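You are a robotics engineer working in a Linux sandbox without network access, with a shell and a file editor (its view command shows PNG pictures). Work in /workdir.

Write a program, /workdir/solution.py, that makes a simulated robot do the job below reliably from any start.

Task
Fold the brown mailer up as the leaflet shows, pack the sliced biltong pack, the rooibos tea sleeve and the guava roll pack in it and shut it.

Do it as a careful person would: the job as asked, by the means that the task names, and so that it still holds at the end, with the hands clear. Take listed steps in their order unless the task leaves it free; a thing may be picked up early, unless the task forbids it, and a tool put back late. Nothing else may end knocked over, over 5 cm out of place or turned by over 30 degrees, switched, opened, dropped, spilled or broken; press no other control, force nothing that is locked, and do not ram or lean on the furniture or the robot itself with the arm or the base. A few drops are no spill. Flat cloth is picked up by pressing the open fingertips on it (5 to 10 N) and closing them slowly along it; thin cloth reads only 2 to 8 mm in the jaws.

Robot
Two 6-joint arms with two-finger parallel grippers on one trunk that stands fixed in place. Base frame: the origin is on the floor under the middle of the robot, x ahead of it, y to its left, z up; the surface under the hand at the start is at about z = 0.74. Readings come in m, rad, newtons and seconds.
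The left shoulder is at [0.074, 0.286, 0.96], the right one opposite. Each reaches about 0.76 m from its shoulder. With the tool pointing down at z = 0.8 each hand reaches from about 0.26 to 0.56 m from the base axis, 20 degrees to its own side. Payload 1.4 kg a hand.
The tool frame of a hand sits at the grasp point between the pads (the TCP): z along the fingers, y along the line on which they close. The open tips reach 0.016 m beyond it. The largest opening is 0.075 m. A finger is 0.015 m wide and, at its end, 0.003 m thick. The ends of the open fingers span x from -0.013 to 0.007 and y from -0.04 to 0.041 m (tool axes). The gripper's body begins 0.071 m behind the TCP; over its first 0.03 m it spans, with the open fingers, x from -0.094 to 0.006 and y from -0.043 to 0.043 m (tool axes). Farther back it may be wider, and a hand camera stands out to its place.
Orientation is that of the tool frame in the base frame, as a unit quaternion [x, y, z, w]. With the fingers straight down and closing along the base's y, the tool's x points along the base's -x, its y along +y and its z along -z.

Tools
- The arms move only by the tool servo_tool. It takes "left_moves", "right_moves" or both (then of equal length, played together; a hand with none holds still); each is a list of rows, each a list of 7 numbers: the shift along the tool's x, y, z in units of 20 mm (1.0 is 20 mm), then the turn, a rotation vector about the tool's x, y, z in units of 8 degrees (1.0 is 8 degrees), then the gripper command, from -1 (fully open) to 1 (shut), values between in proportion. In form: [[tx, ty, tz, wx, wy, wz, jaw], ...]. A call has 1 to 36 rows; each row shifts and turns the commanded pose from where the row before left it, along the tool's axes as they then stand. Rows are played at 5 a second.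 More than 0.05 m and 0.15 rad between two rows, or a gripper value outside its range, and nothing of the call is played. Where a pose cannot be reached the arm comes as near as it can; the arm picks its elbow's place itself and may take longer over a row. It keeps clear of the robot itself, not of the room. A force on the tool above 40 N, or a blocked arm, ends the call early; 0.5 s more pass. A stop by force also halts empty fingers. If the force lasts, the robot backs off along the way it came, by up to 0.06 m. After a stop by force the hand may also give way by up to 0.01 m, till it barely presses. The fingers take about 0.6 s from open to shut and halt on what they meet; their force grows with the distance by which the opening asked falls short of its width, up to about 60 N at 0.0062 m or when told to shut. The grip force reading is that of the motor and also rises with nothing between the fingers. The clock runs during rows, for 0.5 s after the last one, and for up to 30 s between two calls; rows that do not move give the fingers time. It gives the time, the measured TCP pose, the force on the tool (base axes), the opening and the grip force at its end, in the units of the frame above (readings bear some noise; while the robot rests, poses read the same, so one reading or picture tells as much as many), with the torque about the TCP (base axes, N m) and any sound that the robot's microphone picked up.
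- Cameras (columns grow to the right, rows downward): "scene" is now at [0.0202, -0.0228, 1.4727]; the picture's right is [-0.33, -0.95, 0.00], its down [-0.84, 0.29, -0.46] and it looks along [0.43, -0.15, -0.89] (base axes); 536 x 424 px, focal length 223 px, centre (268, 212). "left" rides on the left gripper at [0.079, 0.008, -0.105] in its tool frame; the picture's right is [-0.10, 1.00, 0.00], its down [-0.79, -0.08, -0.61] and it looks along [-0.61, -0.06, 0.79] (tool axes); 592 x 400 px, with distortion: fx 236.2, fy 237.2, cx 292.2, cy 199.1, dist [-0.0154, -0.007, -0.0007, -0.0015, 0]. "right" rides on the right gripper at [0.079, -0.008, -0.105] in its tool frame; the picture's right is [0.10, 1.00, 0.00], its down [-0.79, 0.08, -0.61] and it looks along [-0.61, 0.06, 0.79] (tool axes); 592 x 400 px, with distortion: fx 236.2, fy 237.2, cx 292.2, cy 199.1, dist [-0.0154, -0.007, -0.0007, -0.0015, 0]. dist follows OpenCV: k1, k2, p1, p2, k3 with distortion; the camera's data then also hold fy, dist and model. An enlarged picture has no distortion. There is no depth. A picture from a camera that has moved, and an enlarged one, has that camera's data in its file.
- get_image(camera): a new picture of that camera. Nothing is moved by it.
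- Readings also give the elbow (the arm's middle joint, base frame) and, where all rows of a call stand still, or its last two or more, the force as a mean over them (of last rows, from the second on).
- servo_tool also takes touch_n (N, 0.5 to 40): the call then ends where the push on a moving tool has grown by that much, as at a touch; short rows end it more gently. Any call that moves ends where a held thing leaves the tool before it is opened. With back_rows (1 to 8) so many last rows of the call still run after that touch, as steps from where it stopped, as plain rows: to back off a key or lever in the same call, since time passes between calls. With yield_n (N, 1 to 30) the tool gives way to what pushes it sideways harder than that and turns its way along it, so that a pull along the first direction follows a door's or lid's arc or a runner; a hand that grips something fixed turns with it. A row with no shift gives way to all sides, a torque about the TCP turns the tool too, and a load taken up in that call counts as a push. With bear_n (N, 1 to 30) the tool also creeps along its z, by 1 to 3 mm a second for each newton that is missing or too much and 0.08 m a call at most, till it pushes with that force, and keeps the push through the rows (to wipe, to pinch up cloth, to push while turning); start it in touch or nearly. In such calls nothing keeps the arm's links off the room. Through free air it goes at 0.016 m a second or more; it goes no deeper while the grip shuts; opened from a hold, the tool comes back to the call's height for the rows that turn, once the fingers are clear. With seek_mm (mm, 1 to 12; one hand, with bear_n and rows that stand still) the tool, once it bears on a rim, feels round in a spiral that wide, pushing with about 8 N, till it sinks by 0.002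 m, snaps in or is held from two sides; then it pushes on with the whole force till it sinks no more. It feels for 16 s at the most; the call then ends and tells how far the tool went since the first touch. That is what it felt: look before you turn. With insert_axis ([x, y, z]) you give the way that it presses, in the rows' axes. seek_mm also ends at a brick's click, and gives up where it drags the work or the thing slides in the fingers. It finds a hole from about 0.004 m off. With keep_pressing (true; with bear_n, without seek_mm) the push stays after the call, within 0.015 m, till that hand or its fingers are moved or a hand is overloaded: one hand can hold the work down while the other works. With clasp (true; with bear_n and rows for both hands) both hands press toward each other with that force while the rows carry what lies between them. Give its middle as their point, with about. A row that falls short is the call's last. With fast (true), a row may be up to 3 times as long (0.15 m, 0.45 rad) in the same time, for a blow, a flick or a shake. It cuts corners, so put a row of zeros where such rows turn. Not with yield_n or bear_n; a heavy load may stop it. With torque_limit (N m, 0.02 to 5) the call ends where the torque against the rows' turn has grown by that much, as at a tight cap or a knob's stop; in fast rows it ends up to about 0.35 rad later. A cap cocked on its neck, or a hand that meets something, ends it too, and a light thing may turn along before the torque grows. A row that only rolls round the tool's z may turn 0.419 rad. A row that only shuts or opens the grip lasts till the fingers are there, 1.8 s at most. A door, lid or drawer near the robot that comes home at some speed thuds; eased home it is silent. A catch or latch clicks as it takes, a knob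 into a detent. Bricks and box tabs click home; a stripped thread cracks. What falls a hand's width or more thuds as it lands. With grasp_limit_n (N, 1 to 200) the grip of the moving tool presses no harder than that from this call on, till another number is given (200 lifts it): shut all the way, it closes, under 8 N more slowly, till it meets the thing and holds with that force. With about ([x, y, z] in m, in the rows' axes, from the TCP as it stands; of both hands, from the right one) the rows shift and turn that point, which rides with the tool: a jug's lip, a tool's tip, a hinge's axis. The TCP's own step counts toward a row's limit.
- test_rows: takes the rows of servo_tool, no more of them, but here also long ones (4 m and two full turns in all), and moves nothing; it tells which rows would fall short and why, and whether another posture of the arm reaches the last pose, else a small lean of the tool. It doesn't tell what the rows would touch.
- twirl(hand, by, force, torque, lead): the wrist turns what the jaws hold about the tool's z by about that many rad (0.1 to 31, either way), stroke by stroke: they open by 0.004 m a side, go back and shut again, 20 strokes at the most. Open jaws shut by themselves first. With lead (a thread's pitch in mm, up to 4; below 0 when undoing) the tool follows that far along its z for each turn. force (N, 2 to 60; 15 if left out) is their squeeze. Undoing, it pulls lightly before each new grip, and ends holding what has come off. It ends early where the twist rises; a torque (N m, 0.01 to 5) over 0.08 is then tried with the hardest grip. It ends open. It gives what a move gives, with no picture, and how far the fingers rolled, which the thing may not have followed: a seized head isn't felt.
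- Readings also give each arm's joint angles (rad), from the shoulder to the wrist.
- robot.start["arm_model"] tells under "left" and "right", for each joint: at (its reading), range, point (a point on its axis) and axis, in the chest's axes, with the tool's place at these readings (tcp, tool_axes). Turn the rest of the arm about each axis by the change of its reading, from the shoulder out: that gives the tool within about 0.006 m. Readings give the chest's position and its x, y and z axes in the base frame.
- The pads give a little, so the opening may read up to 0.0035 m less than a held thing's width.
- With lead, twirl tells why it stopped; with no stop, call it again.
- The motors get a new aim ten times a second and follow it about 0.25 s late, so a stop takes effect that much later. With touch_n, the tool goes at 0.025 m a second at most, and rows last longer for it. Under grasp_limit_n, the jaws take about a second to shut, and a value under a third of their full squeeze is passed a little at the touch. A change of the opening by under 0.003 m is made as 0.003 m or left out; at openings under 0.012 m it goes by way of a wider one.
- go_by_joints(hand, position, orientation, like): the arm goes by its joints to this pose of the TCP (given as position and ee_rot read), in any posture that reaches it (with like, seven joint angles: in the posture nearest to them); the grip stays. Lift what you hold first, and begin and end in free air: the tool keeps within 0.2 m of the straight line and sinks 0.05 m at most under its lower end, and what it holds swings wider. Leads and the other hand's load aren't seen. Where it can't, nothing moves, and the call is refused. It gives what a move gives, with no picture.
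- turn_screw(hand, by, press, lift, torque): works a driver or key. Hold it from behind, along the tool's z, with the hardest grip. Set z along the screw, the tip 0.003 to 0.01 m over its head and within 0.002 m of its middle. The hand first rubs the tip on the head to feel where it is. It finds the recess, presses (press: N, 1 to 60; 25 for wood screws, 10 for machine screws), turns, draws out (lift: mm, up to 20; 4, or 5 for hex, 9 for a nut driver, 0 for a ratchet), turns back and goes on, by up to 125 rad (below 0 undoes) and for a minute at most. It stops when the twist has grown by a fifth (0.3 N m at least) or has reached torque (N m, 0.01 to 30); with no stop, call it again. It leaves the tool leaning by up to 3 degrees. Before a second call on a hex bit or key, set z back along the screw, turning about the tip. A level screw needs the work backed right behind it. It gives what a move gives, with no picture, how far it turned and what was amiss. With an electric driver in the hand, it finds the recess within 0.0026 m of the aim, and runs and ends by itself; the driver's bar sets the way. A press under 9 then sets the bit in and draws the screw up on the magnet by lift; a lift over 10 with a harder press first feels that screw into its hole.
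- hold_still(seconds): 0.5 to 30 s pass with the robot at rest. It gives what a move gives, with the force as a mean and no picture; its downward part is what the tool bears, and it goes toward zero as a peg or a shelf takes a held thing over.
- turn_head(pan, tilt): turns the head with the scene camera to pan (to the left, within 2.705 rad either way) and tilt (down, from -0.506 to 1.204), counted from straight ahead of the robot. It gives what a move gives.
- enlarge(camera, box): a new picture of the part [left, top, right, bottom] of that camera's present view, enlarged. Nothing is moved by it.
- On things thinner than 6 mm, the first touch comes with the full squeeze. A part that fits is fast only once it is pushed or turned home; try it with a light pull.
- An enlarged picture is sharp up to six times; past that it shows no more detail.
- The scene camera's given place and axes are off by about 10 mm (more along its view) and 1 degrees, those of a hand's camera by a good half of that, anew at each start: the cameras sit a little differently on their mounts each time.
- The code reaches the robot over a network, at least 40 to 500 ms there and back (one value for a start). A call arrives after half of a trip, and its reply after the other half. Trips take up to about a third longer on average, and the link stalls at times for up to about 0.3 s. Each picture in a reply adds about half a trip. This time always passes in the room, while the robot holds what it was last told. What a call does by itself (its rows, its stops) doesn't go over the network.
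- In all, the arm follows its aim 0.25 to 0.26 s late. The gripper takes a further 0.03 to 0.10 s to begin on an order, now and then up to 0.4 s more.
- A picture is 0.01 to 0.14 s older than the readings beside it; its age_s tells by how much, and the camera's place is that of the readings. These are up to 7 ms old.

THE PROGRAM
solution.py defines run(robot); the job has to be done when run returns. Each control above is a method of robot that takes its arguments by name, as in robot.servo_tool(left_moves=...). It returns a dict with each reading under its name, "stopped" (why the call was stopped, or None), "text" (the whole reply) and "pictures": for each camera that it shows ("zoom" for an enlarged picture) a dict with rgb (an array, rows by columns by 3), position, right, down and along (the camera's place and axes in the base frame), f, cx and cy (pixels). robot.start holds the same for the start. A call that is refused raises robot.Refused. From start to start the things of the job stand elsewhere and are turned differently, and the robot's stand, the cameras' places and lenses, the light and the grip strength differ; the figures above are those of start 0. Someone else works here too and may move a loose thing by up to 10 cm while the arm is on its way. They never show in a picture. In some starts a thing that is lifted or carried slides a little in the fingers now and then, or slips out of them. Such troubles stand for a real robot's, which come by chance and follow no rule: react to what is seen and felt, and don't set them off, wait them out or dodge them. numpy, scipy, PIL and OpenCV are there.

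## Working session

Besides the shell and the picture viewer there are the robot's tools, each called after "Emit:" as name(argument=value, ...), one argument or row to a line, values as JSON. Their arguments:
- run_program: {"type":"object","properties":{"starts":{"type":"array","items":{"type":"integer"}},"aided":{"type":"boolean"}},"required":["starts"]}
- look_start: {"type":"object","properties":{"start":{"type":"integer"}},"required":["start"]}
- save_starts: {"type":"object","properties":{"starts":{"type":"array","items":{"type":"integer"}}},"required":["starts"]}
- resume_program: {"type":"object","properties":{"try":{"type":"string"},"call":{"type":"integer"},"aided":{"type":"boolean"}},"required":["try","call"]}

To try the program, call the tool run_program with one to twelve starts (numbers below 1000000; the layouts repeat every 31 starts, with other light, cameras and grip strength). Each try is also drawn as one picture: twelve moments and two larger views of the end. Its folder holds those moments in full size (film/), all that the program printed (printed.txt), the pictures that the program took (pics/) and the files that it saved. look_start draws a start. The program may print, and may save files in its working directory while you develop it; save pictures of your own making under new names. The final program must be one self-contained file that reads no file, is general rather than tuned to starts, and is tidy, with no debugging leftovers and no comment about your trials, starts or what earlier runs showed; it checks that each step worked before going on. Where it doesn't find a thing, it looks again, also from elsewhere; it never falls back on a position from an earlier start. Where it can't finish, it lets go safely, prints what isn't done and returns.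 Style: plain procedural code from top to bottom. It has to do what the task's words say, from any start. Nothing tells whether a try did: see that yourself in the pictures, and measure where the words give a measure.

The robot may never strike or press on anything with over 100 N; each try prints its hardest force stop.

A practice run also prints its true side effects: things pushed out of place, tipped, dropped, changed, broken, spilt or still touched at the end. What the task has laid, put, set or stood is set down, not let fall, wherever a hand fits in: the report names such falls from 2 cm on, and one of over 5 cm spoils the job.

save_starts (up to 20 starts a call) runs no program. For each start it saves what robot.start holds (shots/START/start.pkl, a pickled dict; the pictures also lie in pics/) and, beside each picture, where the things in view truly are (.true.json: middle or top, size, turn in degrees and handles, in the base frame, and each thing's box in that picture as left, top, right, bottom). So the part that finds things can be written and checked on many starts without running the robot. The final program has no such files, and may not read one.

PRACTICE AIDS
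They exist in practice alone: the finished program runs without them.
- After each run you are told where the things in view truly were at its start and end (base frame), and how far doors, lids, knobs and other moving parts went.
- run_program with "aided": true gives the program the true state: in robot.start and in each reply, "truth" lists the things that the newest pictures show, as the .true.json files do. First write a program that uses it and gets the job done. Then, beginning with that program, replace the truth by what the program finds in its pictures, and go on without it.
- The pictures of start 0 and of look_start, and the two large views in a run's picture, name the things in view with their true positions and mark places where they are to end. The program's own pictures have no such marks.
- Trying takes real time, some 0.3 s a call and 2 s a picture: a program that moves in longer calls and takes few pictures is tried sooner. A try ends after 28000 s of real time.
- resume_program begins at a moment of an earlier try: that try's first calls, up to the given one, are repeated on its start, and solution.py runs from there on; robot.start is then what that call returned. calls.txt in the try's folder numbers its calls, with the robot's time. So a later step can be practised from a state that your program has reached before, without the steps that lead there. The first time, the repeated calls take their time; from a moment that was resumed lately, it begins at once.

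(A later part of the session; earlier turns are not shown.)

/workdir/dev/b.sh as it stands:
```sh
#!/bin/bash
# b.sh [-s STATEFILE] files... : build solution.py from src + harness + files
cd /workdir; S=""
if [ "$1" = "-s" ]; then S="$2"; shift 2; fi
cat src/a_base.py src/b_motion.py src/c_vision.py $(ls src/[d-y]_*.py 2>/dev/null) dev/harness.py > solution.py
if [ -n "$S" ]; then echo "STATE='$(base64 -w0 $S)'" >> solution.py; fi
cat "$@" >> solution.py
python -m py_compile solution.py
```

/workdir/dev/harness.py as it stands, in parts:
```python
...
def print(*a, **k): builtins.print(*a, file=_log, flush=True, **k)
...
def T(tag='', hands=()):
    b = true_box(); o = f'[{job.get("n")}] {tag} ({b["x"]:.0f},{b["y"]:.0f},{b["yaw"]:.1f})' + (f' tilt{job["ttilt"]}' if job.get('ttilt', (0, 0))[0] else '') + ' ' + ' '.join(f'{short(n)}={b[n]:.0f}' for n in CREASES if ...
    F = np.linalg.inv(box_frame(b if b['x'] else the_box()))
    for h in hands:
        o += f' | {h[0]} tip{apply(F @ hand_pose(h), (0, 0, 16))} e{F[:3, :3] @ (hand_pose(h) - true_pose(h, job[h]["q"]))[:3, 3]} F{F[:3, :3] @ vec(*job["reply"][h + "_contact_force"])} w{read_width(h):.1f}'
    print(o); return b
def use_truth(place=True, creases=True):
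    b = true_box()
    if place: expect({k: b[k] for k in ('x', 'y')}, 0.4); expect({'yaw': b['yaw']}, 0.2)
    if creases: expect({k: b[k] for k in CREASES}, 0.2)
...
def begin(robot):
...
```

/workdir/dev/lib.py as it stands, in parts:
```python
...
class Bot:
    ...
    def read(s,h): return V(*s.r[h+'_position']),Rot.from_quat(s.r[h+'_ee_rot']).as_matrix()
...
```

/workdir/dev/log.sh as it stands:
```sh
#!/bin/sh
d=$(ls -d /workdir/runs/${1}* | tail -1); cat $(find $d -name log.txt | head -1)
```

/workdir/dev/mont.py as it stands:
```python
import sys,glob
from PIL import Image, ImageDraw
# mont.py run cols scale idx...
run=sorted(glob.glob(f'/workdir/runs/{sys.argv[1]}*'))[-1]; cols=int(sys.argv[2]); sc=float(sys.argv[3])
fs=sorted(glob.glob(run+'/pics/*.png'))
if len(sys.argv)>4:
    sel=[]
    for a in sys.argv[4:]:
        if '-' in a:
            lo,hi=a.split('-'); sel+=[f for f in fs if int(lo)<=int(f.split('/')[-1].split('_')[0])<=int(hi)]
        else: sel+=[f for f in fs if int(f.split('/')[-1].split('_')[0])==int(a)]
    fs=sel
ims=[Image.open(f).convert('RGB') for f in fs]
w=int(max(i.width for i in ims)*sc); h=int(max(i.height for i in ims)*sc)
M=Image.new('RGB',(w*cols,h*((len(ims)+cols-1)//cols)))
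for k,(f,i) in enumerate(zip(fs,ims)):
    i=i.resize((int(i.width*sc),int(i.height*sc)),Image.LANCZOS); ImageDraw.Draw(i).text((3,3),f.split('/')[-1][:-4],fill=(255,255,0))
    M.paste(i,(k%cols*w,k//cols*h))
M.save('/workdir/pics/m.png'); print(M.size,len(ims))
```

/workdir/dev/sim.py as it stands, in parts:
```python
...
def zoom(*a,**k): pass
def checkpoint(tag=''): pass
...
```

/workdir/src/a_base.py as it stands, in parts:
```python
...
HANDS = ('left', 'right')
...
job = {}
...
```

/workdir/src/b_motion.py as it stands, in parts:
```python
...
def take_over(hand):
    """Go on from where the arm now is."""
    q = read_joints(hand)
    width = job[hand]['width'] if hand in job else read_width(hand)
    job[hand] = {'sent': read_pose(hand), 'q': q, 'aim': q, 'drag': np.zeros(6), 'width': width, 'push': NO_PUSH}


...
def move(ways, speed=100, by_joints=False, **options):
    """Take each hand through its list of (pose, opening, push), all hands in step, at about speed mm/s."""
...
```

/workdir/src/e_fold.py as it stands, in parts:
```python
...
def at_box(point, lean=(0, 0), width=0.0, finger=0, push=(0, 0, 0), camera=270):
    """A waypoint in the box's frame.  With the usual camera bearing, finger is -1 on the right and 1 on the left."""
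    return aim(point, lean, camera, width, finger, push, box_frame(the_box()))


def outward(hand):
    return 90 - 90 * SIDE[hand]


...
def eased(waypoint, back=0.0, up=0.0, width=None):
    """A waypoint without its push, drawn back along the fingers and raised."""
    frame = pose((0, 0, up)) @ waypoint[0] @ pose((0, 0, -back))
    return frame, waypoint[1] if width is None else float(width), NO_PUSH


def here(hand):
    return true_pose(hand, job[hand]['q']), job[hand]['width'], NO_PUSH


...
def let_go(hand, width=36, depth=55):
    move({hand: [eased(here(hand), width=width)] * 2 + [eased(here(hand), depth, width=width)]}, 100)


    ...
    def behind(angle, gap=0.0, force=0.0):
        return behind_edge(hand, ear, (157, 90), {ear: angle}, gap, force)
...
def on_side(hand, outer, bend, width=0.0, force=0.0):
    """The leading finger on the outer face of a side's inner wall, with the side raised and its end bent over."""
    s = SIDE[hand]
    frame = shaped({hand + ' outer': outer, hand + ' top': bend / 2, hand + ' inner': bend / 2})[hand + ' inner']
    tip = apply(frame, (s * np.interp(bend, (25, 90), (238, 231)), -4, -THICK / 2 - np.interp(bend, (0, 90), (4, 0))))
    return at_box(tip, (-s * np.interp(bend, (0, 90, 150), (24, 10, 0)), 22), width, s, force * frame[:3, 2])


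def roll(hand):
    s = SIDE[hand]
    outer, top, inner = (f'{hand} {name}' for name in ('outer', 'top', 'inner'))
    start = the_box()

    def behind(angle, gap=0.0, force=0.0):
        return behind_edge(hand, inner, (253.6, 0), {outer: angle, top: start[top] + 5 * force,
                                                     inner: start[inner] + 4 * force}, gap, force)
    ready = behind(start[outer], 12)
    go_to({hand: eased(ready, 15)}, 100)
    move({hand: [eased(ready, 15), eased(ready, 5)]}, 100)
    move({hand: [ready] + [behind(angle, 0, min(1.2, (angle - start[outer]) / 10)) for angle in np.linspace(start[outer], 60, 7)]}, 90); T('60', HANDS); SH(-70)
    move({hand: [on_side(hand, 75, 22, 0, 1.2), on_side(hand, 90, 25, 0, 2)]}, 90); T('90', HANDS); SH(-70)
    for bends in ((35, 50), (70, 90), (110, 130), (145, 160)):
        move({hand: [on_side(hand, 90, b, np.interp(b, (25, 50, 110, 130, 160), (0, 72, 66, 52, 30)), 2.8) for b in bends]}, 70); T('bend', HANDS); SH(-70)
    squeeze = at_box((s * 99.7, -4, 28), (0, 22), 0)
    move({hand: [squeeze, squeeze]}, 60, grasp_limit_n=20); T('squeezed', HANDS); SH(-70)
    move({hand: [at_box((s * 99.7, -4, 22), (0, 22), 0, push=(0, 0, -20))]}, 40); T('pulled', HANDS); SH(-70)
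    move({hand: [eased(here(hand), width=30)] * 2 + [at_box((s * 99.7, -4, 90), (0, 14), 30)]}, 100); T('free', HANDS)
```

Emit:
resume_program(
  try="039_start29",
  call=101,
  aided=true,
)

```text
start 29: the program ran to its end; ended at 266 s after 8 calls; force stops 0; side effects: home parcel left back ear is still touched; home parcel right inner is still touched; home parcel lid is still touched; home parcel left dust is still touched; picture: runs/040_start29/film.png
truly, at the start (base frame, m): brown mailer middle [0.405, -0.014, 0.741], turned -89.0 degrees; sliced biltong pack middle [0.619, 0.365, 0.748], turned -82.0 degrees; brown mailer inside top [0.409, -0.014, 0.743], turned -89.0 degrees; rooibos tea sleeve middle [0.627, -0.298, 0.749], turned 152.0 degrees; guava roll pack middle [0.371, -0.407, 0.748], turned -63.0 degrees; brown mailer left front ear middle [0.306, 0.111, 0.741], turned to -0.0 degrees (shut 90.0, open 0.0); brown mailer left outer wall middle [0.402, 0.126, 0.741], turned to 0.0 degrees (shut 90.0, open 0.0); brown mailer left wall top middle [0.401, 0.165, 0.741], turned to 0.0 degrees (shut 90.0, open 0.0); brown mailer right front ear middle [0.312, -0.144, 0.741], turned to -0.0 degrees (shut 90.0, open 0.0); brown mailer front wall middle [0.308, -0.017, 0.741], turned to 0.0 degrees (shut 90.0, open 0.0); brown mailer left inner wall middle [0.4, 0.205, 0.741], turned to 0.0 degrees (shut 90.0, open 0.0); brown mailer right outer wall middle [0.409, -0.154, 0.741], turned to -0.0 degrees (shut 90.0, open 0.0); brown mailer right wall top middle [0.41, -0.194, 0.741], turned to 0.0 degrees (shut 90.0, open 0.0); brown mailer left back ear middle [0.499, 0.116, 0.741], turned to 0.0 degrees (shut 90.0,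 open 0.0); brown mailer right inner wall middle [0.411, -0.233, 0.741], turned to 0.0 degrees (shut 90.0, open 0.0); brown mailer back wall middle [0.504, -0.012, 0.741], turned to -0.0 degrees (shut 90.0, open 0.0)
truly, at the end (base frame, m): brown mailer middle [0.35, -0.007, 0.741], turned -90.0 degrees; sliced biltong pack middle [0.619, 0.365, 0.748], turned -82.0 degrees; brown mailer inside top [0.354, -0.007, 0.743], turned -90.0 degrees; rooibos tea sleeve middle [0.627, -0.298, 0.749], turned 152.0 degrees; guava roll pack middle [0.371, -0.407, 0.748], turned -63.0 degrees; brown mailer right outer wall middle [0.351, -0.11, 0.778], turned to 89.2 degrees (shut 90.0, open 0.0); brown mailer left back ear middle [0.384, 0.094, 0.777], turned to 89.9 degrees (shut 90.0, open 0.0); brown mailer right inner wall middle [0.351, -0.097, 0.78], turned to 87.9 degrees (shut 90.0, open 0.0); brown mailer right front ear middle [0.317, -0.107, 0.777], turned to 89.5 degrees (shut 90.0, open 0.0); brown mailer right wall top middle [0.351, -0.107, 0.815], turned to 80.9 degrees (shut 90.0, open 0.0); brown mailer left front ear middle [0.315, 0.094, 0.777], turned to 88.2 degrees (shut 90.0, open 0.0); brown mailer left outer wall middle [0.349, 0.133, 0.742], turned to 0.1 degrees (shut 90.0, open 0.0); brown mailer left wall top middle [0.349, 0.173, 0.742], turned to 13.5 degrees (shut 90.0, open 0.0); brown mailer left lid wing middle [0.418, 0.113, 0.874], turned to -0.4 degrees (shut 90.0, open 0.0); brown mailer back wall middle [0.412, -0.006, 0.778], turned to 89.5 degrees (shut 90.0, open 0.0); brown mailer front wall middle [0.288, -0.007, 0.778], turned to 88.5 degrees (shut 90.0, open 0.0)
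truly, parts that move: brown mailer left front ear turns from 90 (shut) to 0 (open) degrees: -0 at the start, -56.2 to 172 on the way, 88.2 at the end; brown mailer left outer wall turns from 90 (shut) to 0 (open) degrees: 0 at the start, 0 to 0.2 on the way, 0.1 at the end; brown mailer left wall top turns from 90 (shut) to 0 (open) degrees: 0 at the start, 0 to 13.5 on the way, 13.5 at the end; brown mailer right front ear turns from 90 (shut) to 0 (open) degrees: -0 at the start, -44.9 to 170.1 on the way, 89.5 at the end; brown mailer front wall turns from 90 (shut) to 0 (open) degrees: 0 at the start, 0 to 96.7 on the way, 88.5 at the end; brown mailer left inner wall turns from 90 (shut) to 0 (open) degrees: 0 at the start, 0 to 2.3 on the way, 2.3 at the end; brown mailer right outer wall turns from 90 (shut) to 0 (open) degrees: -0 at the start, -0 to 90.3 on the way, 89.2 at the end; brown mailer right wall top turns from 90 (shut) to 0 (open) degrees: 0 at the start, 0 to 98.2 on the way, 80.9 at the end
```

```bash
cd /workdir && dev/log.sh 040; ls runs/040*/pics | tail -6; grep -n "" runs/039_start29/calls.txt | tail -14 | cut -c1-150
```

```text
[94] squeezed 20 (350,-7,-89.5) front=88 back=90 lid=-6 Lt=14 Li=2 Lfe=88 Lbe=90 Ro=89 Rt=95 Ri=68 Rfe=90 Rbe=90 | r tip[96.4 -0.9 28.9] e[-2.1  3.4  0.7] F[-1.  -1.4  7.9] w22.6
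16.2
[95] squeezed 30 (350,-7,-89.5) front=88 back=90 lid=-6 Lt=14 Li=2 Lfe=88 Lbe=90 Ro=90 Rt=86 Ri=80 Rfe=90 Rbe=90 | r tip[97.  -0.8 29. ] e[-1.4  3.5  0.9] F[ 0.7 -2.1  8.4] w20.3
27.7
[96] squeezed 45 (350,-7,-89.5) front=88 back=90 lid=-6 Lt=14 Li=2 Lfe=88 Lbe=90 Ro=90 Rt=82 Ri=85 Rfe=90 Rbe=90 | r tip[97.3 -0.9 28.9] e[-1.1  3.4  0.8] F[ 1.1 -1.5  9.3] w19.0
40.0
[97] squeezed 200 (350,-7,-89.5) front=88 back=90 lid=-6 Lt=14 Li=2 Lfe=88 Lbe=90 Ro=90 Rt=77 Ri=92 Rfe=90 Rbe=90 | r tip[97.9 -1.1 29. ] e[-0.6  3.2  0.9] F[ 3.3 -3.  11.5] w16.9
51.9
clock: 263.5
left_position: [0.3747, 0.0885, 0.7908]
left_ee_rot: [-0.021, 0.942, 0.005, 0.335]
left_contact_force: [-1.3, 1.7, 12.2]
left_mean force: [-1.43, 1.26, 12.74]
left_moment: [-0.07, -0.1, 0.0]
left_width: 0.0021
left_gripper_force: 57.8
left_joint angles: [0.719, 0.401, 0.0, 2.274, -0.066, 2.019, 0.639]
left_elbow: [0.1532, 0.2189, 1.203]
right_position: [0.348, -0.1214, 0.7757]
right_ee_rot: [-0.008, 0.991, -0.027, 0.13]
right_contact_force: [-3.0, -3.3, 11.5]
right_mean force: [-2.31, -2.35, 11.04]
right_moment: [1.05, -0.15, -0.01]
right_width: 0.0169
right_gripper_force: 51.9
right_joint angles: [0.579, 0.496, 0.0, 2.066, 0.387, 1.754, 0.543]
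right_elbow: [0.182, -0.22, 1.1919]
right joints allow a turn about the tool's z of: [1.571, -2.618]
chest position: [-0.0003, -0.0, 0.9601]
chest axes: [[1.0, 0.0, 0.0004], [0.0, 1.0, 0.0001], [-0.0004, -0.0001, 1.0]]
head pan, tilt: [-0.002, 1.1]
[101] free (350,-7,-89.7) front=88 back=90 lid=-6 Lt=14 Li=2 Lfe=88 Lbe=90 Ro=89 Rt=81 Ri=88 Rfe=90 Rbe=90 | l tip[-100.1   34.2   34.3] e[ 1.6 -5.3  4.5] F[-1.6 -2.1 14.1] w2.1 | r tip[102.2  -3.9  24.2] e[ 3.5  0.1 -3.8] F[ 0.2 -1.3  2.6] w30.2
139_zoom.json
139_zoom.png
140_left.json
140_left.png
141_right.json
141_right.png
92:92 240.1 s servo_tool
93:93 242.8 s servo_tool
94:94 244.7 s servo_tool
95:95 246.6 s servo_tool
96:96 250.2 s servo_tool
97:97 251.9 s servo_tool
98:98 253.2 s servo_tool
99:99 254.8 s servo_tool
100:100 256.3 s servo_tool
101:101 257.4 s servo_tool
102:102 258.8 s servo_tool
103:103 260.7 s servo_tool
104:104 262.8 s servo_tool
105:105 263.0 s enlarge
```

```bash
cd /workdir && python dev/mont.py 040 3 0.9 139-141
```

```text
(1596, 381) 3
```

View /workdir/pics/m.png

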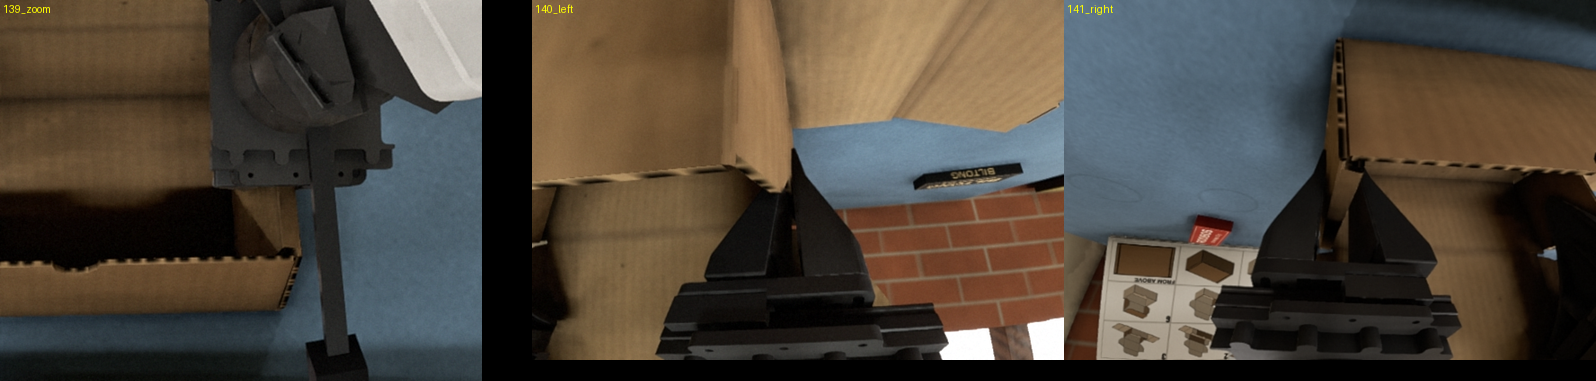

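```bash
cd /workdir && cat > dev/h5.py <<'E'
def run(robot):
    begin(robot); use_truth(); hand='right'; s=1
    take_over('right'); job['right']['width']=30
    move({hand: [at_box((s * 92, -4, 10), (0, 22), 38)]}, 60); T('low',[hand])
    for f in (20,30,45,200):
        squeeze = at_box((s * 99.7, -4, 10), (0, 22), 0)
        move({hand: [squeeze]*4}, 60, grasp_limit_n=f); T(f'squeezed {f}', [hand]); print(job['reply']['right_gripper_force'])
    for a in (-8,0,8,0):
        move({hand: [at_box((s * 99.7, -4, 10), (a, 22), 0)]}, 60); T(f'rock {a}', [hand])
    move({hand: [eased(here(hand), width=30)] * 4}, 100); T('free', HANDS)
E
dev/b.sh -s runs/039_start29/state093.pkl dev/h5.py
```

```text
(no output)
```

Emit:
resume_program(
  try="039_start29",
  call=101,
  aided=true,
)

```text
start 29: the program ran to its end; ended at 271 s after 10 calls; force stops 0; side effects: home parcel left back ear is still touched; home parcel lid is still touched; home parcel right roll is still touched; picture: runs/041_start29/film.png
truly, at the start (base frame, m): brown mailer middle [0.405, -0.014, 0.741], turned -89.0 degrees; sliced biltong pack middle [0.619, 0.365, 0.748], turned -82.0 degrees; brown mailer inside top [0.409, -0.014, 0.743], turned -89.0 degrees; rooibos tea sleeve middle [0.627, -0.298, 0.749], turned 152.0 degrees; guava roll pack middle [0.371, -0.407, 0.748], turned -63.0 degrees; brown mailer left front ear middle [0.306, 0.111, 0.741], turned to -0.0 degrees (shut 90.0, open 0.0); brown mailer left outer wall middle [0.402, 0.126, 0.741], turned to 0.0 degrees (shut 90.0, open 0.0); brown mailer left wall top middle [0.401, 0.165, 0.741], turned to 0.0 degrees (shut 90.0, open 0.0); brown mailer right front ear middle [0.312, -0.144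, 0.741], turned to -0.0 degrees (shut 90.0, open 0.0); brown mailer front wall middle [0.308, -0.017, 0.741], turned to 0.0 degrees (shut 90.0, open 0.0); brown mailer left inner wall middle [0.4, 0.205, 0.741], turned to 0.0 degrees (shut 90.0, open 0.0); brown mailer right outer wall middle [0.409, -0.154, 0.741], turned to -0.0 degrees (shut 90.0, open 0.0); brown mailer right wall top middle [0.41, -0.194, 0.741], turned to 0.0 degrees (shut 90.0, open 0.0); brown mailer left back ear middle [0.499, 0.116, 0.741], turned to 0.0 degrees (shut 90.0, open 0.0); brown mailer right inner wall middle [0.411, -0.233, 0.741], turned to 0.0 degrees (shut 90.0, open 0.0); brown mailer back wall middle [0.504, -0.012, 0.741], turned to -0.0 degrees (shut 90.0, open 0.0)
truly, at the end (base frame, m): brown mailer middle [0.353, -0.006, 0.741], turned -90.0 degrees; sliced biltong pack middle [0.619, 0.365, 0.748], turned -82.0 degrees; brown mailer inside top [0.357, -0.006, 0.743], turned -90.0 degrees; rooibos tea sleeve middle [0.627, -0.298, 0.749], turned 152.0 degrees; guava roll pack middle [0.371, -0.407, 0.748], turned -63.0 degrees; brown mailer left back ear middle [0.387, 0.094, 0.777], turned to 90.6 degrees (shut 90.0, open 0.0); brown mailer right outer wall middle [0.352, -0.109, 0.778], turned to 89.7 degrees (shut 90.0, open 0.0); brown mailer right inner wall middle [0.352, -0.102, 0.78], turned to 101.6 degrees (shut 90.0, open 0.0); brown mailer right front ear middle [0.317, -0.106, 0.777], turned to 89.6 degrees (shut 90.0, open 0.0); brown mailer right wall top middle [0.352, -0.106, 0.815], turned to 77.7 degrees (shut 90.0, open 0.0); brown mailer left front ear middle [0.319, 0.095, 0.777], turned to 88.1 degrees (shut 90.0, open 0.0); brown mailer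 left outer wall middle [0.354, 0.134, 0.742], turned to 0.6 degrees (shut 90.0, open 0.0); brown mailer left wall top middle [0.354, 0.174, 0.743], turned to 13.5 degrees (shut 90.0, open 0.0); brown mailer left lid wing middle [0.422, 0.113, 0.874], turned to -1.4 degrees (shut 90.0, open 0.0); brown mailer back wall middle [0.414, -0.006, 0.778], turned to 89.9 degrees (shut 90.0, open 0.0); brown mailer front wall middle [0.29, -0.005, 0.778], turned to 88.5 degrees (shut 90.0, open 0.0)
truly, parts that move: brown mailer left front ear turns from 90 (shut) to 0 (open) degrees: -0 at the start, -0 to 88.2 on the way, 88.1 at the end; brown mailer left outer wall turns from 90 (shut) to 0 (open) degrees: 0 at the start, 0 to 2 on the way, 0.6 at the end; brown mailer left wall top turns from 90 (shut) to 0 (open) degrees: 0 at the start, 0 to 13.5 on the way, 13.5 at the end; brown mailer right front ear turns from 90 (shut) to 0 (open) degrees: -0 at the start, -0 to 90 on the way, 89.6 at the end; brown mailer front wall turns from 90 (shut) to 0 (open) degrees: 0 at the start, 0 to 88.6 on the way, 88.5 at the end; brown mailer left inner wall turns from 90 (shut) to 0 (open) degrees: 0 at the start, 0 to 0 on the way, 0 at the end; brown mailer right outer wall turns from 90 (shut) to 0 (open) degrees: -0 at the start, -0 to 90.4 on the way, 89.7 at the end; brown mailer right wall top turns from 90 (shut) to 0 (open) degrees: 0 at the start, 0 to 98.2 on the way, 77.7 at the end
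```

```bash
cd /workdir && dev/log.sh 041 | sed 's/Lt=14 Li=2 Lfe=88 Lbe=90//'
```

```text
[94] low (350,-7,-89.5) front=88 back=90 lid=-6  Ro=89 Rt=98 Ri=64 Rfe=90 Rbe=90 | r tip[93.3 -4.6  4.1] e[ 2.2 -0.1 -5.9] F[ 1.  -1.   2.7] w38.0
[95] squeezed 20 (351,-8,-89.1) front=88 back=90 lid=-6 Lt=14 Li=2 Lfe=88 Lbe=89 Ro=89 Rt=83 Ri=85 Rfe=90 Rbe=90 | r tip[95.3 -3.3  4.3] e[-2.   2.6 -5.8] F[-4.2  2.7  0. ] w23.9
9.4
[96] squeezed 30 (351,-7,-89.5) front=88 back=90 lid=-6  Ro=90 Rt=70 Ri=110 Rfe=90 Rbe=90 | r tip[102.9  -3.5   5.3] e[ 4.3  1.8 -4.7] F[-1.4  0.8  1. ] w8.8
25.6
[97] squeezed 45 (351,-7,-89.5) front=88 back=90 lid=-6  Ro=90 Rt=70 Ri=110 Rfe=90 Rbe=90 | r tip[103.1  -3.4   5.4] e[ 4.4  1.9 -4.6] F[-1.   0.4  1. ] w8.6
42.8
[98] squeezed 200 (351,-7,-89.5) front=88 back=90 lid=-6  Ro=90 Rt=70 Ri=110 Rfe=90 Rbe=90 | r tip[103.   -3.5   5.4] e[ 4.4  1.8 -4.6] F[-2.1  1.5  0.6] w8.6
42.5
[99] rock -8 (349,-17,-88.6) front=88 back=90 lid=-6 Lt=14 Li=2 Lfe=88 Lbe=87 Lw=-2 Ro=90 Rt=69 Ri=111 Rfe=90 Rbe=90 | r tip[100.8  -5.    5.4] e[11.  -0.4 -4.5] F[-8.1  2.9 -0.4] w9.1
[100] rock 0 (349,-17,-88.9) front=88 back=90 lid=-6 Lt=14 Li=2 Lfe=88 Lbe=87 Lw=-2 Ro=90 Rt=73 Ri=107 Rfe=90 Rbe=90 | r tip[100.9  -5.7   5.8] e[11.7 -1.5 -4.2] F[ 3.6 -3.1  3.5] w8.6
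[101] rock 8 (353,-6,-90.2) tilt(2, 4) front=89 back=90 lid=-6 Lo=2 Lt=14 Li=2 Lfe=88 Lbe=92 Lw=-2 Ro=90 Rt=75 Ri=105 Rfe=90 Rbe=90 | r tip[101.6  -4.7  11.8] e[2.4 1.6 1.9] F[ 9.1 -6.3  9.1] w9.4
[102] rock 0 (353,-6,-90.5) front=88 back=90 lid=-6  Lw=-2 Ro=90 Rt=74 Ri=106 Rfe=90 Rbe=90 | r tip[102.4  -4.2   5.1] e[ 2.4  1.3 -5. ] F[-3.6  4.6 -1.1] w8.6
[103] free (353,-6,-90.5) front=88 back=90 lid=-6 Lt=14 Li=2 Lfe=88 Lbe=91 Ro=90 Rt=78 Ri=102 Rfe=90 Rbe=90 | l tip[-98.9  32.9  34.1] e[ 2.3 -2.2  4.2] F[-0.2  0.5  9.3] w2.1 | r tip[106.   -7.    4.3] e[ 5.9 -1.4 -5.7] F[-2.6  1.9  1.1] w29.4
```

```bash
cd /workdir && tail -3 runs/041_start29/calls.txt; cat > dev/h5.py <<'E'
def run(robot):
    begin(robot); use_truth(); hand='right'; s=1
    take_over('right'); job['right']['width']=30
    move({hand: [at_box((s * 92, -4, 14), (0, 22), 38)]}, 60); T('low',[hand])
    squeeze = at_box((s * 99.7, -4, 14), (0, 22), 0)
    move({hand: [squeeze]*6}, 60, grasp_limit_n=40); T(f'squeezed', [hand]); print(job['reply']['text'][-200:])
    move({hand: [eased(here(hand), width=30)] * 2 + [at_box((s * 99.7, -4, 95), (0, 14), 30)]}, 100); T('free', [hand])
    def top(z,f): return at_box((s*97,-4,z),(0,5),24,push=(0,0,-f),camera=outward(hand))
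    move({hand:[top(95,0),top(80,0)]},100)
    for f in (5,10,20,30):
        move({hand:[top(75,f)]},40); T(f'press {f}',[hand])
    move({hand:[top(95,0)]},60); T('free',[hand]); zoom((90,-10,30),40)
    let_go('left'); T('all free'); zoom((0,-10,30),70)
E
dev/b.sh -s runs/039_start29/state093.pkl dev/h5.py
```

```text
109 268.1 s servo_tool
110 269.2 s servo_tool
111 270.9 s servo_tool
```

Emit:
resume_program(
  try="039_start29",
  call=101,
  aided=true,
)

```text
start 29: the program ran to its end; ended at 276 s after 12 calls; force stops 0; side effects: home parcel right inner is still touched; picture: runs/042_start29/film.png
truly, at the start (base frame, m): brown mailer middle [0.405, -0.014, 0.741], turned -89.0 degrees; sliced biltong pack middle [0.619, 0.365, 0.748], turned -82.0 degrees; brown mailer inside top [0.409, -0.014, 0.743], turned -89.0 degrees; rooibos tea sleeve middle [0.627, -0.298, 0.749], turned 152.0 degrees; guava roll pack middle [0.371, -0.407, 0.748], turned -63.0 degrees; brown mailer left front ear middle [0.306, 0.111, 0.741], turned to -0.0 degrees (shut 90.0, open 0.0); brown mailer left outer wall middle [0.402, 0.126, 0.741], turned to 0.0 degrees (shut 90.0, open 0.0); brown mailer left wall top middle [0.401, 0.165, 0.741], turned to 0.0 degrees (shut 90.0, open 0.0); brown mailer right front ear middle [0.312, -0.144, 0.741], turned to -0.0 degrees (shut 90.0, open 0.0); brown mailer front wall middle [0.308, -0.017, 0.741], turned to 0.0 degrees (shut 90.0, open 0.0); brown mailer left inner wall middle [0.4, 0.205, 0.741], turned to 0.0 degrees (shut 90.0, open 0.0); brown mailer right outer wall middle [0.409, -0.154, 0.741], turned to -0.0 degrees (shut 90.0, open 0.0); brown mailer right wall top middle [0.41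, -0.194, 0.741], turned to 0.0 degrees (shut 90.0, open 0.0); brown mailer left back ear middle [0.499, 0.116, 0.741], turned to 0.0 degrees (shut 90.0, open 0.0); brown mailer right inner wall middle [0.411, -0.233, 0.741], turned to 0.0 degrees (shut 90.0, open 0.0); brown mailer back wall middle [0.504, -0.012, 0.741], turned to -0.0 degrees (shut 90.0, open 0.0)
truly, at the end (base frame, m): brown mailer middle [0.351, -0.008, 0.741], turned -89.0 degrees; sliced biltong pack middle [0.619, 0.365, 0.748], turned -82.0 degrees; brown mailer inside top [0.355, -0.008, 0.743], turned -89.0 degrees; rooibos tea sleeve middle [0.627, -0.298, 0.749], turned 152.0 degrees; guava roll pack middle [0.371, -0.407, 0.748], turned -63.0 degrees; brown mailer right inner wall middle [0.352, -0.109, 0.822], turned to 58.2 degrees (shut 90.0, open 0.0); brown mailer right wall top middle [0.352, -0.145, 0.809], turned to 43.9 degrees (shut 90.0, open 0.0); brown mailer left front ear middle [0.315, 0.092, 0.777], turned to 88.1 degrees (shut 90.0, open 0.0); brown mailer right front ear middle [0.317, -0.11, 0.777], turned to 87.0 degrees (shut 90.0, open 0.0); brown mailer right outer wall middle [0.352, -0.129, 0.774], turned to 62.1 degrees (shut 90.0, open 0.0); brown mailer left back ear middle [0.409, 0.094, 0.786], turned to 86.1 degrees (shut 90.0, open 0.0); brown mailer right back ear middle [0.412, -0.109, 0.786], turned to 85.7 degrees (shut 90.0, open 0.0); brown mailer left outer wall middle [0.349, 0.132, 0.742], turned to 0.1 degrees (shut 90.0, open 0.0); brown mailer left wall top middle [0.348, 0.172, 0.742], turned to 13.5 degrees (shut 90.0, open 0.0); brown mailer front wall middle [0.288, -0.009, 0.778], turned to 88.5 degrees (shut 90.0, open 0.0); brown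 mailer left inner wall middle [0.348, 0.209, 0.753], turned to 2.3 degrees (shut 90.0, open 0.0)
truly, parts that move: brown mailer left front ear turns from 90 (shut) to 0 (open) degrees: -0 at the start, -0 to 88.2 on the way, 88.1 at the end; brown mailer left outer wall turns from 90 (shut) to 0 (open) degrees: 0 at the start, 0 to 0.4 on the way, 0.1 at the end; brown mailer left wall top turns from 90 (shut) to 0 (open) degrees: 0 at the start, 0 to 13.5 on the way, 13.5 at the end; brown mailer right front ear turns from 90 (shut) to 0 (open) degrees: -0 at the start, -0 to 89.6 on the way, 87 at the end; brown mailer front wall turns from 90 (shut) to 0 (open) degrees: 0 at the start, 0 to 88.5 on the way, 88.5 at the end; brown mailer left inner wall turns from 90 (shut) to 0 (open) degrees: 0 at the start, 0 to 2.3 on the way, 2.3 at the end; brown mailer right outer wall turns from 90 (shut) to 0 (open) degrees: -0 at the start, -0 to 90 on the way, 62.1 at the end; brown mailer right wall top turns from 90 (shut) to 0 (open) degrees: 0 at the start, 0 to 98.2 on the way, 43.9 at the end
```

```bash
cd /workdir && dev/log.sh 042 | sed 's/Lt=14 Li=2 Lfe=88 Lbe=90//'
```

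```text
[94] low (350,-7,-89.5) front=88 back=90 lid=-6  Ro=89 Rt=98 Ri=64 Rfe=90 Rbe=90 | r tip[94.2 -2.9  9.7] e[ 3.1  1.5 -4.3] F[0.1 0.7 2. ] w38.0
[95] squeezed (351,-7,-89.3) front=88 back=90 lid=-6  Ro=90 Rt=70 Ri=110 Rfe=90 Rbe=90 | r tip[103.2  -2.6  10.6] e[ 4.5  3.1 -3.5] F[-3.   1.2  1.5] w8.6
oints allow a turn about the tool's z of: [1.571, -2.618]
chest position: [-0.0002, 0.0001, 0.9601]
chest axes: [[1.0, 0.0, 0.0002], [0.0, 1.0, 0.0], [-0.0002, 0.0, 1.0]]
head pan, tilt: [-0.002, 1.1]
[96] free (352,-8,-88.9) front=88 back=90 lid=-6 Lt=14 Li=2 Lfe=88 Lbe=89 Ro=90 Rt=69 Ri=110 Rfe=90 Rbe=90 | r tip[109.3 -16.2  83.8] e[ 10.8  -8.2 -11.1] F[-1.5  1.5 -1.4] w30.4
[98] press 5 (352,-8,-88.9) front=88 back=90 lid=-6 Lt=14 Li=2 Lfe=88 Lbe=89 Ro=90 Rt=69 Ri=109 Rfe=90 Rbe=90 | r tip[108.1 -16.7  75.3] e[12.3 -8.7  0.3] F[-1.2  1.2 15.5] w24.4
[99] press 10 (352,-8,-88.9) front=88 back=90 lid=-6 Lt=14 Li=2 Lfe=88 Lbe=89 Ro=90 Rt=70 Ri=109 Rfe=90 Rbe=90 | r tip[108.4 -16.8  75.5] e[12.6 -8.7  0.6] F[-1.5  0.2 19.3] w24.4
[100] press 20 (352,-8,-88.9) front=88 back=90 lid=-6 Lt=14 Li=2 Lfe=88 Lbe=89 Ro=90 Rt=70 Ri=109 Rfe=90 Rbe=90 | r tip[109.8 -19.4  74.6] e[ 13.9 -11.4  -0.4] F[ 0.4  0.8 30. ] w24.4
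[101] press 30 (352,-8,-88.9) front=88 back=90 lid=-6 Lt=14 Li=2 Lfe=88 Lbe=89 Ro=90 Rt=70 Ri=109 Rfe=90 Rbe=90 | r tip[112.2 -20.4  71.7] e[ 16.2 -12.2  -3.3] F[ 0.3  0.1 37.7] w24.4
[102] free (352,-8,-88.9) front=88 back=90 lid=-6 Lt=14 Li=2 Lfe=88 Lbe=89 Ro=90 Rt=69 Ri=109 Rfe=90 Rbe=90 | r tip[108.3 -17.   82.1] e[ 12.3  -8.9 -12.9] F[ 0.   0.  -1.1] w24.4
[104] all free (351,-8,-89.1) front=88 back=54 lid=-6 Lt=14 Li=2 Lfe=88 Lbe=86 Ro=62 Rt=44 Ri=58 Rfe=87 Rbe=90
```

```bash
cd /workdir && python - <<'E'
p='src/e_fold.py'; s=open(p).read()
a=s.index("    move({hand: [ready] + [behind(angle, 0, min(1.2")
s=s[:a]+'''    way = [ready] + [behind(angle, 0, min(1.2, (angle - start[outer]) / 10)) for angle in np.linspace(start[outer], 60, 7)]
    way += [on_side(hand, 75, 22, 0, 1.2), on_side(hand, 90, 25, 0, 2)]
    way += [on_side(hand, 90, bend, width, 2.8) for bend, width in
            ((35, 29), (50, 72), (70, 70), (90, 68), (110, 66), (130, 52), (145, 42), (158, 38))]
    move({hand: way + [at_box((s * 93, -4, 12), (0, 22), 38)]}, 80); T('rolled', HANDS)
    move({hand: [at_box((s * 99.7, -4, 12), (0, 22), 0)] * 7}, 60, grasp_limit_n=45); T('squeezed', [hand])
    move({hand: [eased(here(hand), width=30)] * 2 + [at_box((s * 99.7, -4, 95), (0, 14), 30)]}, 100); T('free', [hand])

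    def on_top(height, force=0.0):
        return at_box((s * 97, -4, height), (0, 5), 24, push=(0, 0, -force), camera=outward(hand))
    move({hand: [on_top(95), on_top(82)]}, 100)
    for f in (5, 10, 20, 28):
        move({hand: [on_top(75, f)]}, 40); T(f'press {f}', [hand])
    move({hand: [on_top(95)]}, 60); T('free', [hand])
'''
open(p,'w').write(s)
E
cat > dev/h5.py <<'E'
def run(robot):
    begin(robot); use_truth(); roll('right'); checkpoint(); zoom((90,-10,30),40)
    let_go('left'); T('all free'); checkpoint(); zoom((0,-10,30),70)
E
dev/b.sh -s runs/039_start29/state093.pkl dev/h5.py
```

```text
(no output)
```

Emit:
resume_program(
  try="039_start29",
  call=93,
  aided=true,
)

```text
start 29: the program ran to its end; ended at 275 s after 14 calls; force stops 2, the hardest at 43 N; side effects: home parcel right dust is still touched; home parcel lid is still touched; picture: runs/043_start29/film.png
truly, at the start (base frame, m): brown mailer middle [0.405, -0.014, 0.741], turned -89.0 degrees; sliced biltong pack middle [0.619, 0.365, 0.748], turned -82.0 degrees; brown mailer inside top [0.409, -0.014, 0.743], turned -89.0 degrees; rooibos tea sleeve middle [0.627, -0.298, 0.749], turned 152.0 degrees; guava roll pack middle [0.371, -0.407, 0.748], turned -63.0 degrees; brown mailer left front ear middle [0.306, 0.111, 0.741], turned to -0.0 degrees (shut 90.0, open 0.0); brown mailer left outer wall middle [0.402, 0.126, 0.741], turned to 0.0 degrees (shut 90.0, open 0.0); brown mailer left wall top middle [0.401, 0.165, 0.741], turned to 0.0 degrees (shut 90.0, open 0.0); brown mailer right front ear middle [0.312, -0.144, 0.741], turned to -0.0 degrees (shut 90.0, open 0.0); brown mailer front wall middle [0.308, -0.017, 0.741], turned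 to 0.0 degrees (shut 90.0, open 0.0); brown mailer left inner wall middle [0.4, 0.205, 0.741], turned to 0.0 degrees (shut 90.0, open 0.0); brown mailer right outer wall middle [0.409, -0.154, 0.741], turned to -0.0 degrees (shut 90.0, open 0.0); brown mailer right wall top middle [0.41, -0.194, 0.741], turned to 0.0 degrees (shut 90.0, open 0.0); brown mailer left back ear middle [0.499, 0.116, 0.741], turned to 0.0 degrees (shut 90.0, open 0.0); brown mailer right inner wall middle [0.411, -0.233, 0.741], turned to 0.0 degrees (shut 90.0, open 0.0); brown mailer back wall middle [0.504, -0.012, 0.741], turned to -0.0 degrees (shut 90.0, open 0.0)
truly, at the end (base frame, m): brown mailer middle [0.326, 0.112, 0.741], turned -121.0 degrees; sliced biltong pack middle [0.619, 0.365, 0.748], turned -82.0 degrees; brown mailer inside top [0.329, 0.11, 0.743], turned -121.0 degrees; guava roll pack middle [0.371, -0.407, 0.748], turned -63.0 degrees; brown mailer right lid wing middle [0.344, -0.037, 0.871], turned to -14.9 degrees (shut 90.0, open 0.0); brown mailer back wall middle [0.385, 0.076, 0.777], turned to 77.7 degrees (shut 90.0, open 0.0); brown mailer left back ear middle [0.413, 0.176, 0.782], turned to 90.1 degrees (shut 90.0, open 0.0); brown mailer lid middle [0.399, 0.068, 0.872], turned to 4.8 degrees (shut 90.0, open 0.0); brown mailer front wall middle [0.274, 0.143, 0.778], turned to 92.2 degrees (shut 90.0, open 0.0); brown mailer left front ear middle [0.35, 0.215, 0.776], turned to 88.0 degrees (shut 90.0, open 0.0); brown mailer left lid wing middle [0.46, 0.17, 0.872], turned to -0.4 degrees (shut 90.0, open 0.0); brown mailer left outer wall middle [0.398, 0.232, 0.742], turned to 0.0 degrees (shut 90.0, open 0.0); brown mailer right back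 ear middle [0.31, 0.004, 0.782], turned to 89.0 degrees (shut 90.0, open 0.0); brown mailer right wall top middle [0.249, -0.017, 0.801], turned to 49.5 degrees (shut 90.0, open 0.0); brown mailer right inner wall middle [0.267, 0.013, 0.815], turned to 63.1 degrees (shut 90.0, open 0.0); brown mailer right front ear middle [0.246, 0.042, 0.776], turned to 88.5 degrees (shut 90.0, open 0.0)
truly, parts that move: brown mailer left front ear turns from 90 (shut) to 0 (open) degrees: -0 at the start, -56.2 to 172 on the way, 88 at the end; brown mailer left outer wall turns from 90 (shut) to 0 (open) degrees: 0 at the start, 0 to 0.6 on the way, 0 at the end; brown mailer left wall top turns from 90 (shut) to 0 (open) degrees: 0 at the start, 0 to 13.5 on the way, 13.5 at the end; brown mailer right front ear turns from 90 (shut) to 0 (open) degrees: -0 at the start, -44.9 to 170.1 on the way, 88.5 at the end; brown mailer front wall turns from 90 (shut) to 0 (open) degrees: 0 at the start, 0 to 96.7 on the way, 92.2 at the end; brown mailer left inner wall turns from 90 (shut) to 0 (open) degrees: 0 at the start, 0 to 2.3 on the way, 2.3 at the end; brown mailer right outer wall turns from 90 (shut) to 0 (open) degrees: -0 at the start, -0 to 90 on the way, 89.8 at the end; brown mailer right wall top turns from 90 (shut) to 0 (open) degrees: 0 at the start, 0 to 98.1 on the way, 49.5 at the end
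```

```bash
cd /workdir && dev/log.sh 043 | sed 's/Lt=14 Li=2 Lfe=88 Lbe=90//'
```

```text
[96] rolled (350,-6,-89.8) front=88 back=89 lid=-6  Ro=89 Rt=98 Ri=56 Rfe=90 Rbe=90 | l tip[-99.4  33.7  34.4] e[ 1.4 -5.5  4.6] F[-0.1 -2.1 12.3] w2.1 | r tip[87.   1.1 18.4] e[-5.6  4.7  6.2] F[0.1 0.5 2.2] w37.7
[97] squeezed (350,-5,-90.0) front=88 back=90 lid=-6 Lt=14 Li=2 Lfe=88 Lbe=91 Ro=90 Rt=70 Ri=110 Rfe=90 Rbe=90 | r tip[100.    0.7  18.5] e[-0.5  3.9  6.3] F[ 0.1 -0.1  2.2] w8.6
[98] free (350,-5,-90.0) front=88 back=90 lid=-6 Lt=14 Li=2 Lfe=88 Lbe=91 Ro=90 Rt=70 Ri=108 Rfe=90 Rbe=90 | r tip[99.1 -4.2 95.8] e[-1.5 -0.8  0.7] F[-0.  -1.7 -1.6] w29.4
[100] press 5 (337,42,-102.8) front=88 back=91 lid=-13 Lt=14 Li=2 Lfe=88 Lbe=110 Ro=90 Rt=70 Ri=108 Rfe=90 Rbe=90 Rw=-17 | r tip[193.9  78.4 118.9] e[52.6 34.9 43.5] F[21.9  4.1 23.3] w25.5
[101] press 10 (337,42,-102.8) front=88 back=91 lid=-14 Lt=14 Li=2 Lfe=88 Lbe=110 Ro=90 Rt=70 Ri=108 Rfe=90 Rbe=90 Rw=-18 | r tip[193.7  80.2 118.1] e[52.5 36.5 42.6] F[22.9  5.2 27.6] w25.5
  ![102] stopped in row 3 (right hand): the force on the tool passed its limit at 43 N (the readings are from after the stop); the commanded pose is now the measured one []
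[102] press 20 (338,41,-103.5) front=88 back=91 lid=-12 Lt=14 Li=2 Lfe=88 Lbe=112 Ro=90 Rt=70 Ri=108 Rfe=90 Rbe=90 Rw=-3 | r tip[199.1  85.3 122.9] e[0. 0. 0.] F[0.7 0.2 2.1] w25.0
  ![103] stopped in row 18 (right hand): the force on the tool passed its limit at 42 N (the readings are from after the stop); the commanded pose is now the measured one []
[103] press 28 (341,71,-103.5) front=88 back=90 lid=-16 Lt=14 Li=2 Lfe=88 Lbe=120 Ro=90 Rt=50 Ri=63 Rfe=90 Rbe=89 Rw=-3 | r tip[181.4  95.5 100.1] e[0. 0. 0.] F[ 2.2 -0.6  3.5] w25.0
[104] free (324,99,-117.5) front=92 back=89 lid=-16 Lt=14 Li=2 Lfe=88 Lbe=134 Ro=90 Rt=50 Ri=63 Rfe=90 Rbe=89 Rw=-15 | r tip[181.7 130.  108.1] e[12.6 16.3 13. ] F[4.8 6.1 5.5] w23.9
== checkpoint 104  t=272
[106] all free (326,112,-120.8) front=92 back=78 lid=5 Lt=14 Li=2 Lfe=88 Lbe=91 Ro=90 Rt=50 Ri=63 Rfe=88 Rbe=89 Rw=-15
== checkpoint 106  t=274
```

```bash
cd /workdir && python - <<'E'
p='src/e_fold.py'; s=open(p).read()
s=s.replace("[at_box((s * 99.7, -4, 95), (0, 14), 30)]","[at_box((s * 99.7, -12, 88), (0, 18), 30)]")
s=s.replace("at_box((s * 97, -4, height), (0, 5), 24, push=(0, 0, -force), camera=outward(hand))","at_box((s * 98, -12, height), (0, 18), push=(0, 0, -force))")
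s=s.replace("[on_top(95), on_top(82)]","[on_top(88), on_top(88), on_top(82)]").replace("for f in (5, 10, 20, 28)","for f in (3, 8, 14, 20)")
open(p,'w').write(s)
E
dev/b.sh -s runs/039_start29/state093.pkl dev/h5.py
```

```text
(no output)
```

Emit:
resume_program(
  try="039_start29",
  call=93,
  aided=true,
)

```text
start 29: the program ran to its end; ended at 269 s after 14 calls; force stops 0; side effects: home parcel right inner is still touched; picture: runs/044_start29/film.png
truly, at the start (base frame, m): brown mailer middle [0.405, -0.014, 0.741], turned -89.0 degrees; sliced biltong pack middle [0.619, 0.365, 0.748], turned -82.0 degrees; brown mailer inside top [0.409, -0.014, 0.743], turned -89.0 degrees; rooibos tea sleeve middle [0.627, -0.298, 0.749], turned 152.0 degrees; guava roll pack middle [0.371, -0.407, 0.748], turned -63.0 degrees; brown mailer left front ear middle [0.306, 0.111, 0.741], turned to -0.0 degrees (shut 90.0, open 0.0); brown mailer left outer wall middle [0.402, 0.126, 0.741], turned to 0.0 degrees (shut 90.0, open 0.0); brown mailer left wall top middle [0.401, 0.165, 0.741], turned to 0.0 degrees (shut 90.0, open 0.0); brown mailer right front ear middle [0.312, -0.144, 0.741], turned to -0.0 degrees (shut 90.0, open 0.0); brown mailer front wall middle [0.308, -0.017, 0.741], turned to 0.0 degrees (shut 90.0, open 0.0); brown mailer left inner wall middle [0.4, 0.205, 0.741], turned to 0.0 degrees (shut 90.0, open 0.0); brown mailer right outer wall middle [0.409, -0.154, 0.741], turned to -0.0 degrees (shut 90.0, open 0.0); brown mailer right wall top middle [0.41, -0.194, 0.741], turned to 0.0 degrees (shut 90.0, open 0.0); brown mailer left back ear middle [0.499, 0.116, 0.741], turned to 0.0 degrees (shut 90.0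, open 0.0); brown mailer right inner wall middle [0.411, -0.233, 0.741], turned to 0.0 degrees (shut 90.0, open 0.0); brown mailer back wall middle [0.504, -0.012, 0.741], turned to -0.0 degrees (shut 90.0, open 0.0)
truly, at the end (base frame, m): brown mailer middle [0.348, -0.005, 0.748], turned -91.0 degrees; sliced biltong pack middle [0.619, 0.365, 0.748], turned -82.0 degrees; brown mailer inside top [0.353, -0.005, 0.749], turned -91.0 degrees; rooibos tea sleeve middle [0.627, -0.298, 0.749], turned 152.0 degrees; guava roll pack middle [0.371, -0.407, 0.748], turned -63.0 degrees; brown mailer right inner wall middle [0.355, -0.126, 0.821], turned to 58.4 degrees (shut 90.0, open 0.0); brown mailer left front ear middle [0.319, 0.096, 0.788], turned to 88.1 degrees (shut 90.0, open 0.0); brown mailer right front ear middle [0.316, -0.106, 0.788], turned to 87.0 degrees (shut 90.0, open 0.0); brown mailer right wall top middle [0.352, -0.159, 0.803], turned to 52.3 degrees (shut 90.0, open 0.0); brown mailer right outer wall middle [0.349, -0.134, 0.774], turned to 45.4 degrees (shut 90.0, open 0.0); brown mailer left outer wall middle [0.351, 0.135, 0.748], turned to 0.0 degrees (shut 90.0, open 0.0); brown mailer left back ear middle [0.425, 0.093, 0.784], turned to 90.1 degrees (shut 90.0, open 0.0); brown mailer right back ear middle [0.422, -0.106, 0.784], turned to 90.1 degrees (shut 90.0, open 0.0); brown mailer left wall top middle [0.351, 0.174, 0.749], turned to 13.5 degrees (shut 90.0, open 0.0); brown mailer front wall middle [0.29, -0.004, 0.791], turned to 88.5 degrees (shut 90.0, open 0.0); brown mailer left inner wall middle [0.353, 0.212, 0.76], turned to 2.3 degrees (shut 90.0, open 0.0)
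truly, parts that move: brown mailer left front ear turns from 90 (shut) to 0 (open) degrees: -0 at the start, -0 to 88.2 on the way, 88.1 at the end; brown mailer left outer wall turns from 90 (shut) to 0 (open) degrees: 0 at the start, 0 to 0.1 on the way, 0 at the end; brown mailer left wall top turns from 90 (shut) to 0 (open) degrees: 0 at the start, 0 to 13.5 on the way, 13.5 at the end; brown mailer right front ear turns from 90 (shut) to 0 (open) degrees: -0 at the start, -0 to 89.6 on the way, 87 at the end; brown mailer front wall turns from 90 (shut) to 0 (open) degrees: 0 at the start, 0 to 88.5 on the way, 88.5 at the end; brown mailer left inner wall turns from 90 (shut) to 0 (open) degrees: 0 at the start, 0 to 2.3 on the way, 2.3 at the end; brown mailer right outer wall turns from 90 (shut) to 0 (open) degrees: -0 at the start, -0 to 90 on the way, 45.4 at the end; brown mailer right wall top turns from 90 (shut) to 0 (open) degrees: 0 at the start, 0 to 98.1 on the way, 52.3 at the end
```

```bash
cd /workdir && dev/log.sh 044 | sed 's/Lt=14 Li=2 Lfe=88 Lbe=90//'
```

```text
[96] rolled (350,-6,-89.8) front=88 back=89 lid=-6  Ro=89 Rt=98 Ri=55 Rfe=90 Rbe=90 | l tip[-99.4  33.8  34.4] e[ 1.3 -5.5  4.6] F[-0.3 -1.8 12.4] w2.1 | r tip[86.6  0.6 18.3] e[-6.   4.2  6.2] F[ 0.2 -0.   2.1] w38.5
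[97] squeezed (350,-5,-90.0) front=88 back=90 lid=-6 Lt=14 Li=2 Lfe=88 Lbe=91 Ro=90 Rt=69 Ri=111 Rfe=90 Rbe=90 | r tip[99.7  0.  18.1] e[-0.8  3.3  6. ] F[ 1.2 -1.5  1.3] w8.6
[98] free (349,-5,-90.0) front=88 back=90 lid=-6 Lt=14 Li=2 Lfe=88 Lbe=91 Ro=51 Rt=52 Ri=58 Rfe=87 Rbe=89 | r tip[ 99.3 -10.3  88.9] e[-1.3  0.2  0.8] F[-0.7 -1.3 -1.7] w29.4
[100] press 3 (349,-5,-90.0) front=88 back=90 lid=-6 Lt=14 Li=2 Lfe=88 Lbe=91 Ro=46 Rt=56 Ri=64 Rfe=87 Rbe=89 | r tip[ 98.4 -10.6  76.4] e[-0.5 -0.1  1.3] F[-1.  -0.3  4.7] w0.0
[101] press 8 (349,-5,-90.0) front=88 back=90 lid=-6 Lt=14 Li=2 Lfe=88 Lbe=91 Ro=46 Rt=56 Ri=64 Rfe=87 Rbe=89 | r tip[ 99.3 -10.3  76.1] e[0.4 0.2 1.1] F[ 0.3 -2.  10.3] w0.0
[102] press 14 (349,-5,-90.0) front=88 back=90 lid=-6 Lt=14 Li=2 Lfe=88 Lbe=91 Ro=46 Rt=56 Ri=64 Rfe=88 Rbe=89 | r tip[ 99.1 -10.7  76.1] e[ 0.1 -0.2  1. ] F[ 1.4 -2.  18.6] w0.0
[103] press 20 (350,-5,-90.0) front=88 back=90 lid=-6 Lt=14 Li=2 Lfe=88 Lbe=91 Ro=46 Rt=56 Ri=64 Rfe=90 Rbe=90 | r tip[ 99.2 -12.3  76.1] e[ 0.1 -0.9  1.1] F[ 1.7 -1.5 24.7] w0.0
[104] free (350,-5,-90.0) front=88 back=90 lid=-6 Lt=14 Li=2 Lfe=88 Lbe=91 Ro=45 Rt=52 Ri=58 Rfe=87 Rbe=90 | r tip[ 99.6 -11.8  95.2] e[ 0.5 -0.4  0.1] F[-1.1  1.6 -2.1] w0.0
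== checkpoint 104  t=266
[106] all free (348,-5,-90.9) tilt(6, 7) front=88 back=90 lid=-6  Ro=45 Rt=52 Ri=58 Rfe=87 Rbe=90
== checkpoint 106  t=269
```

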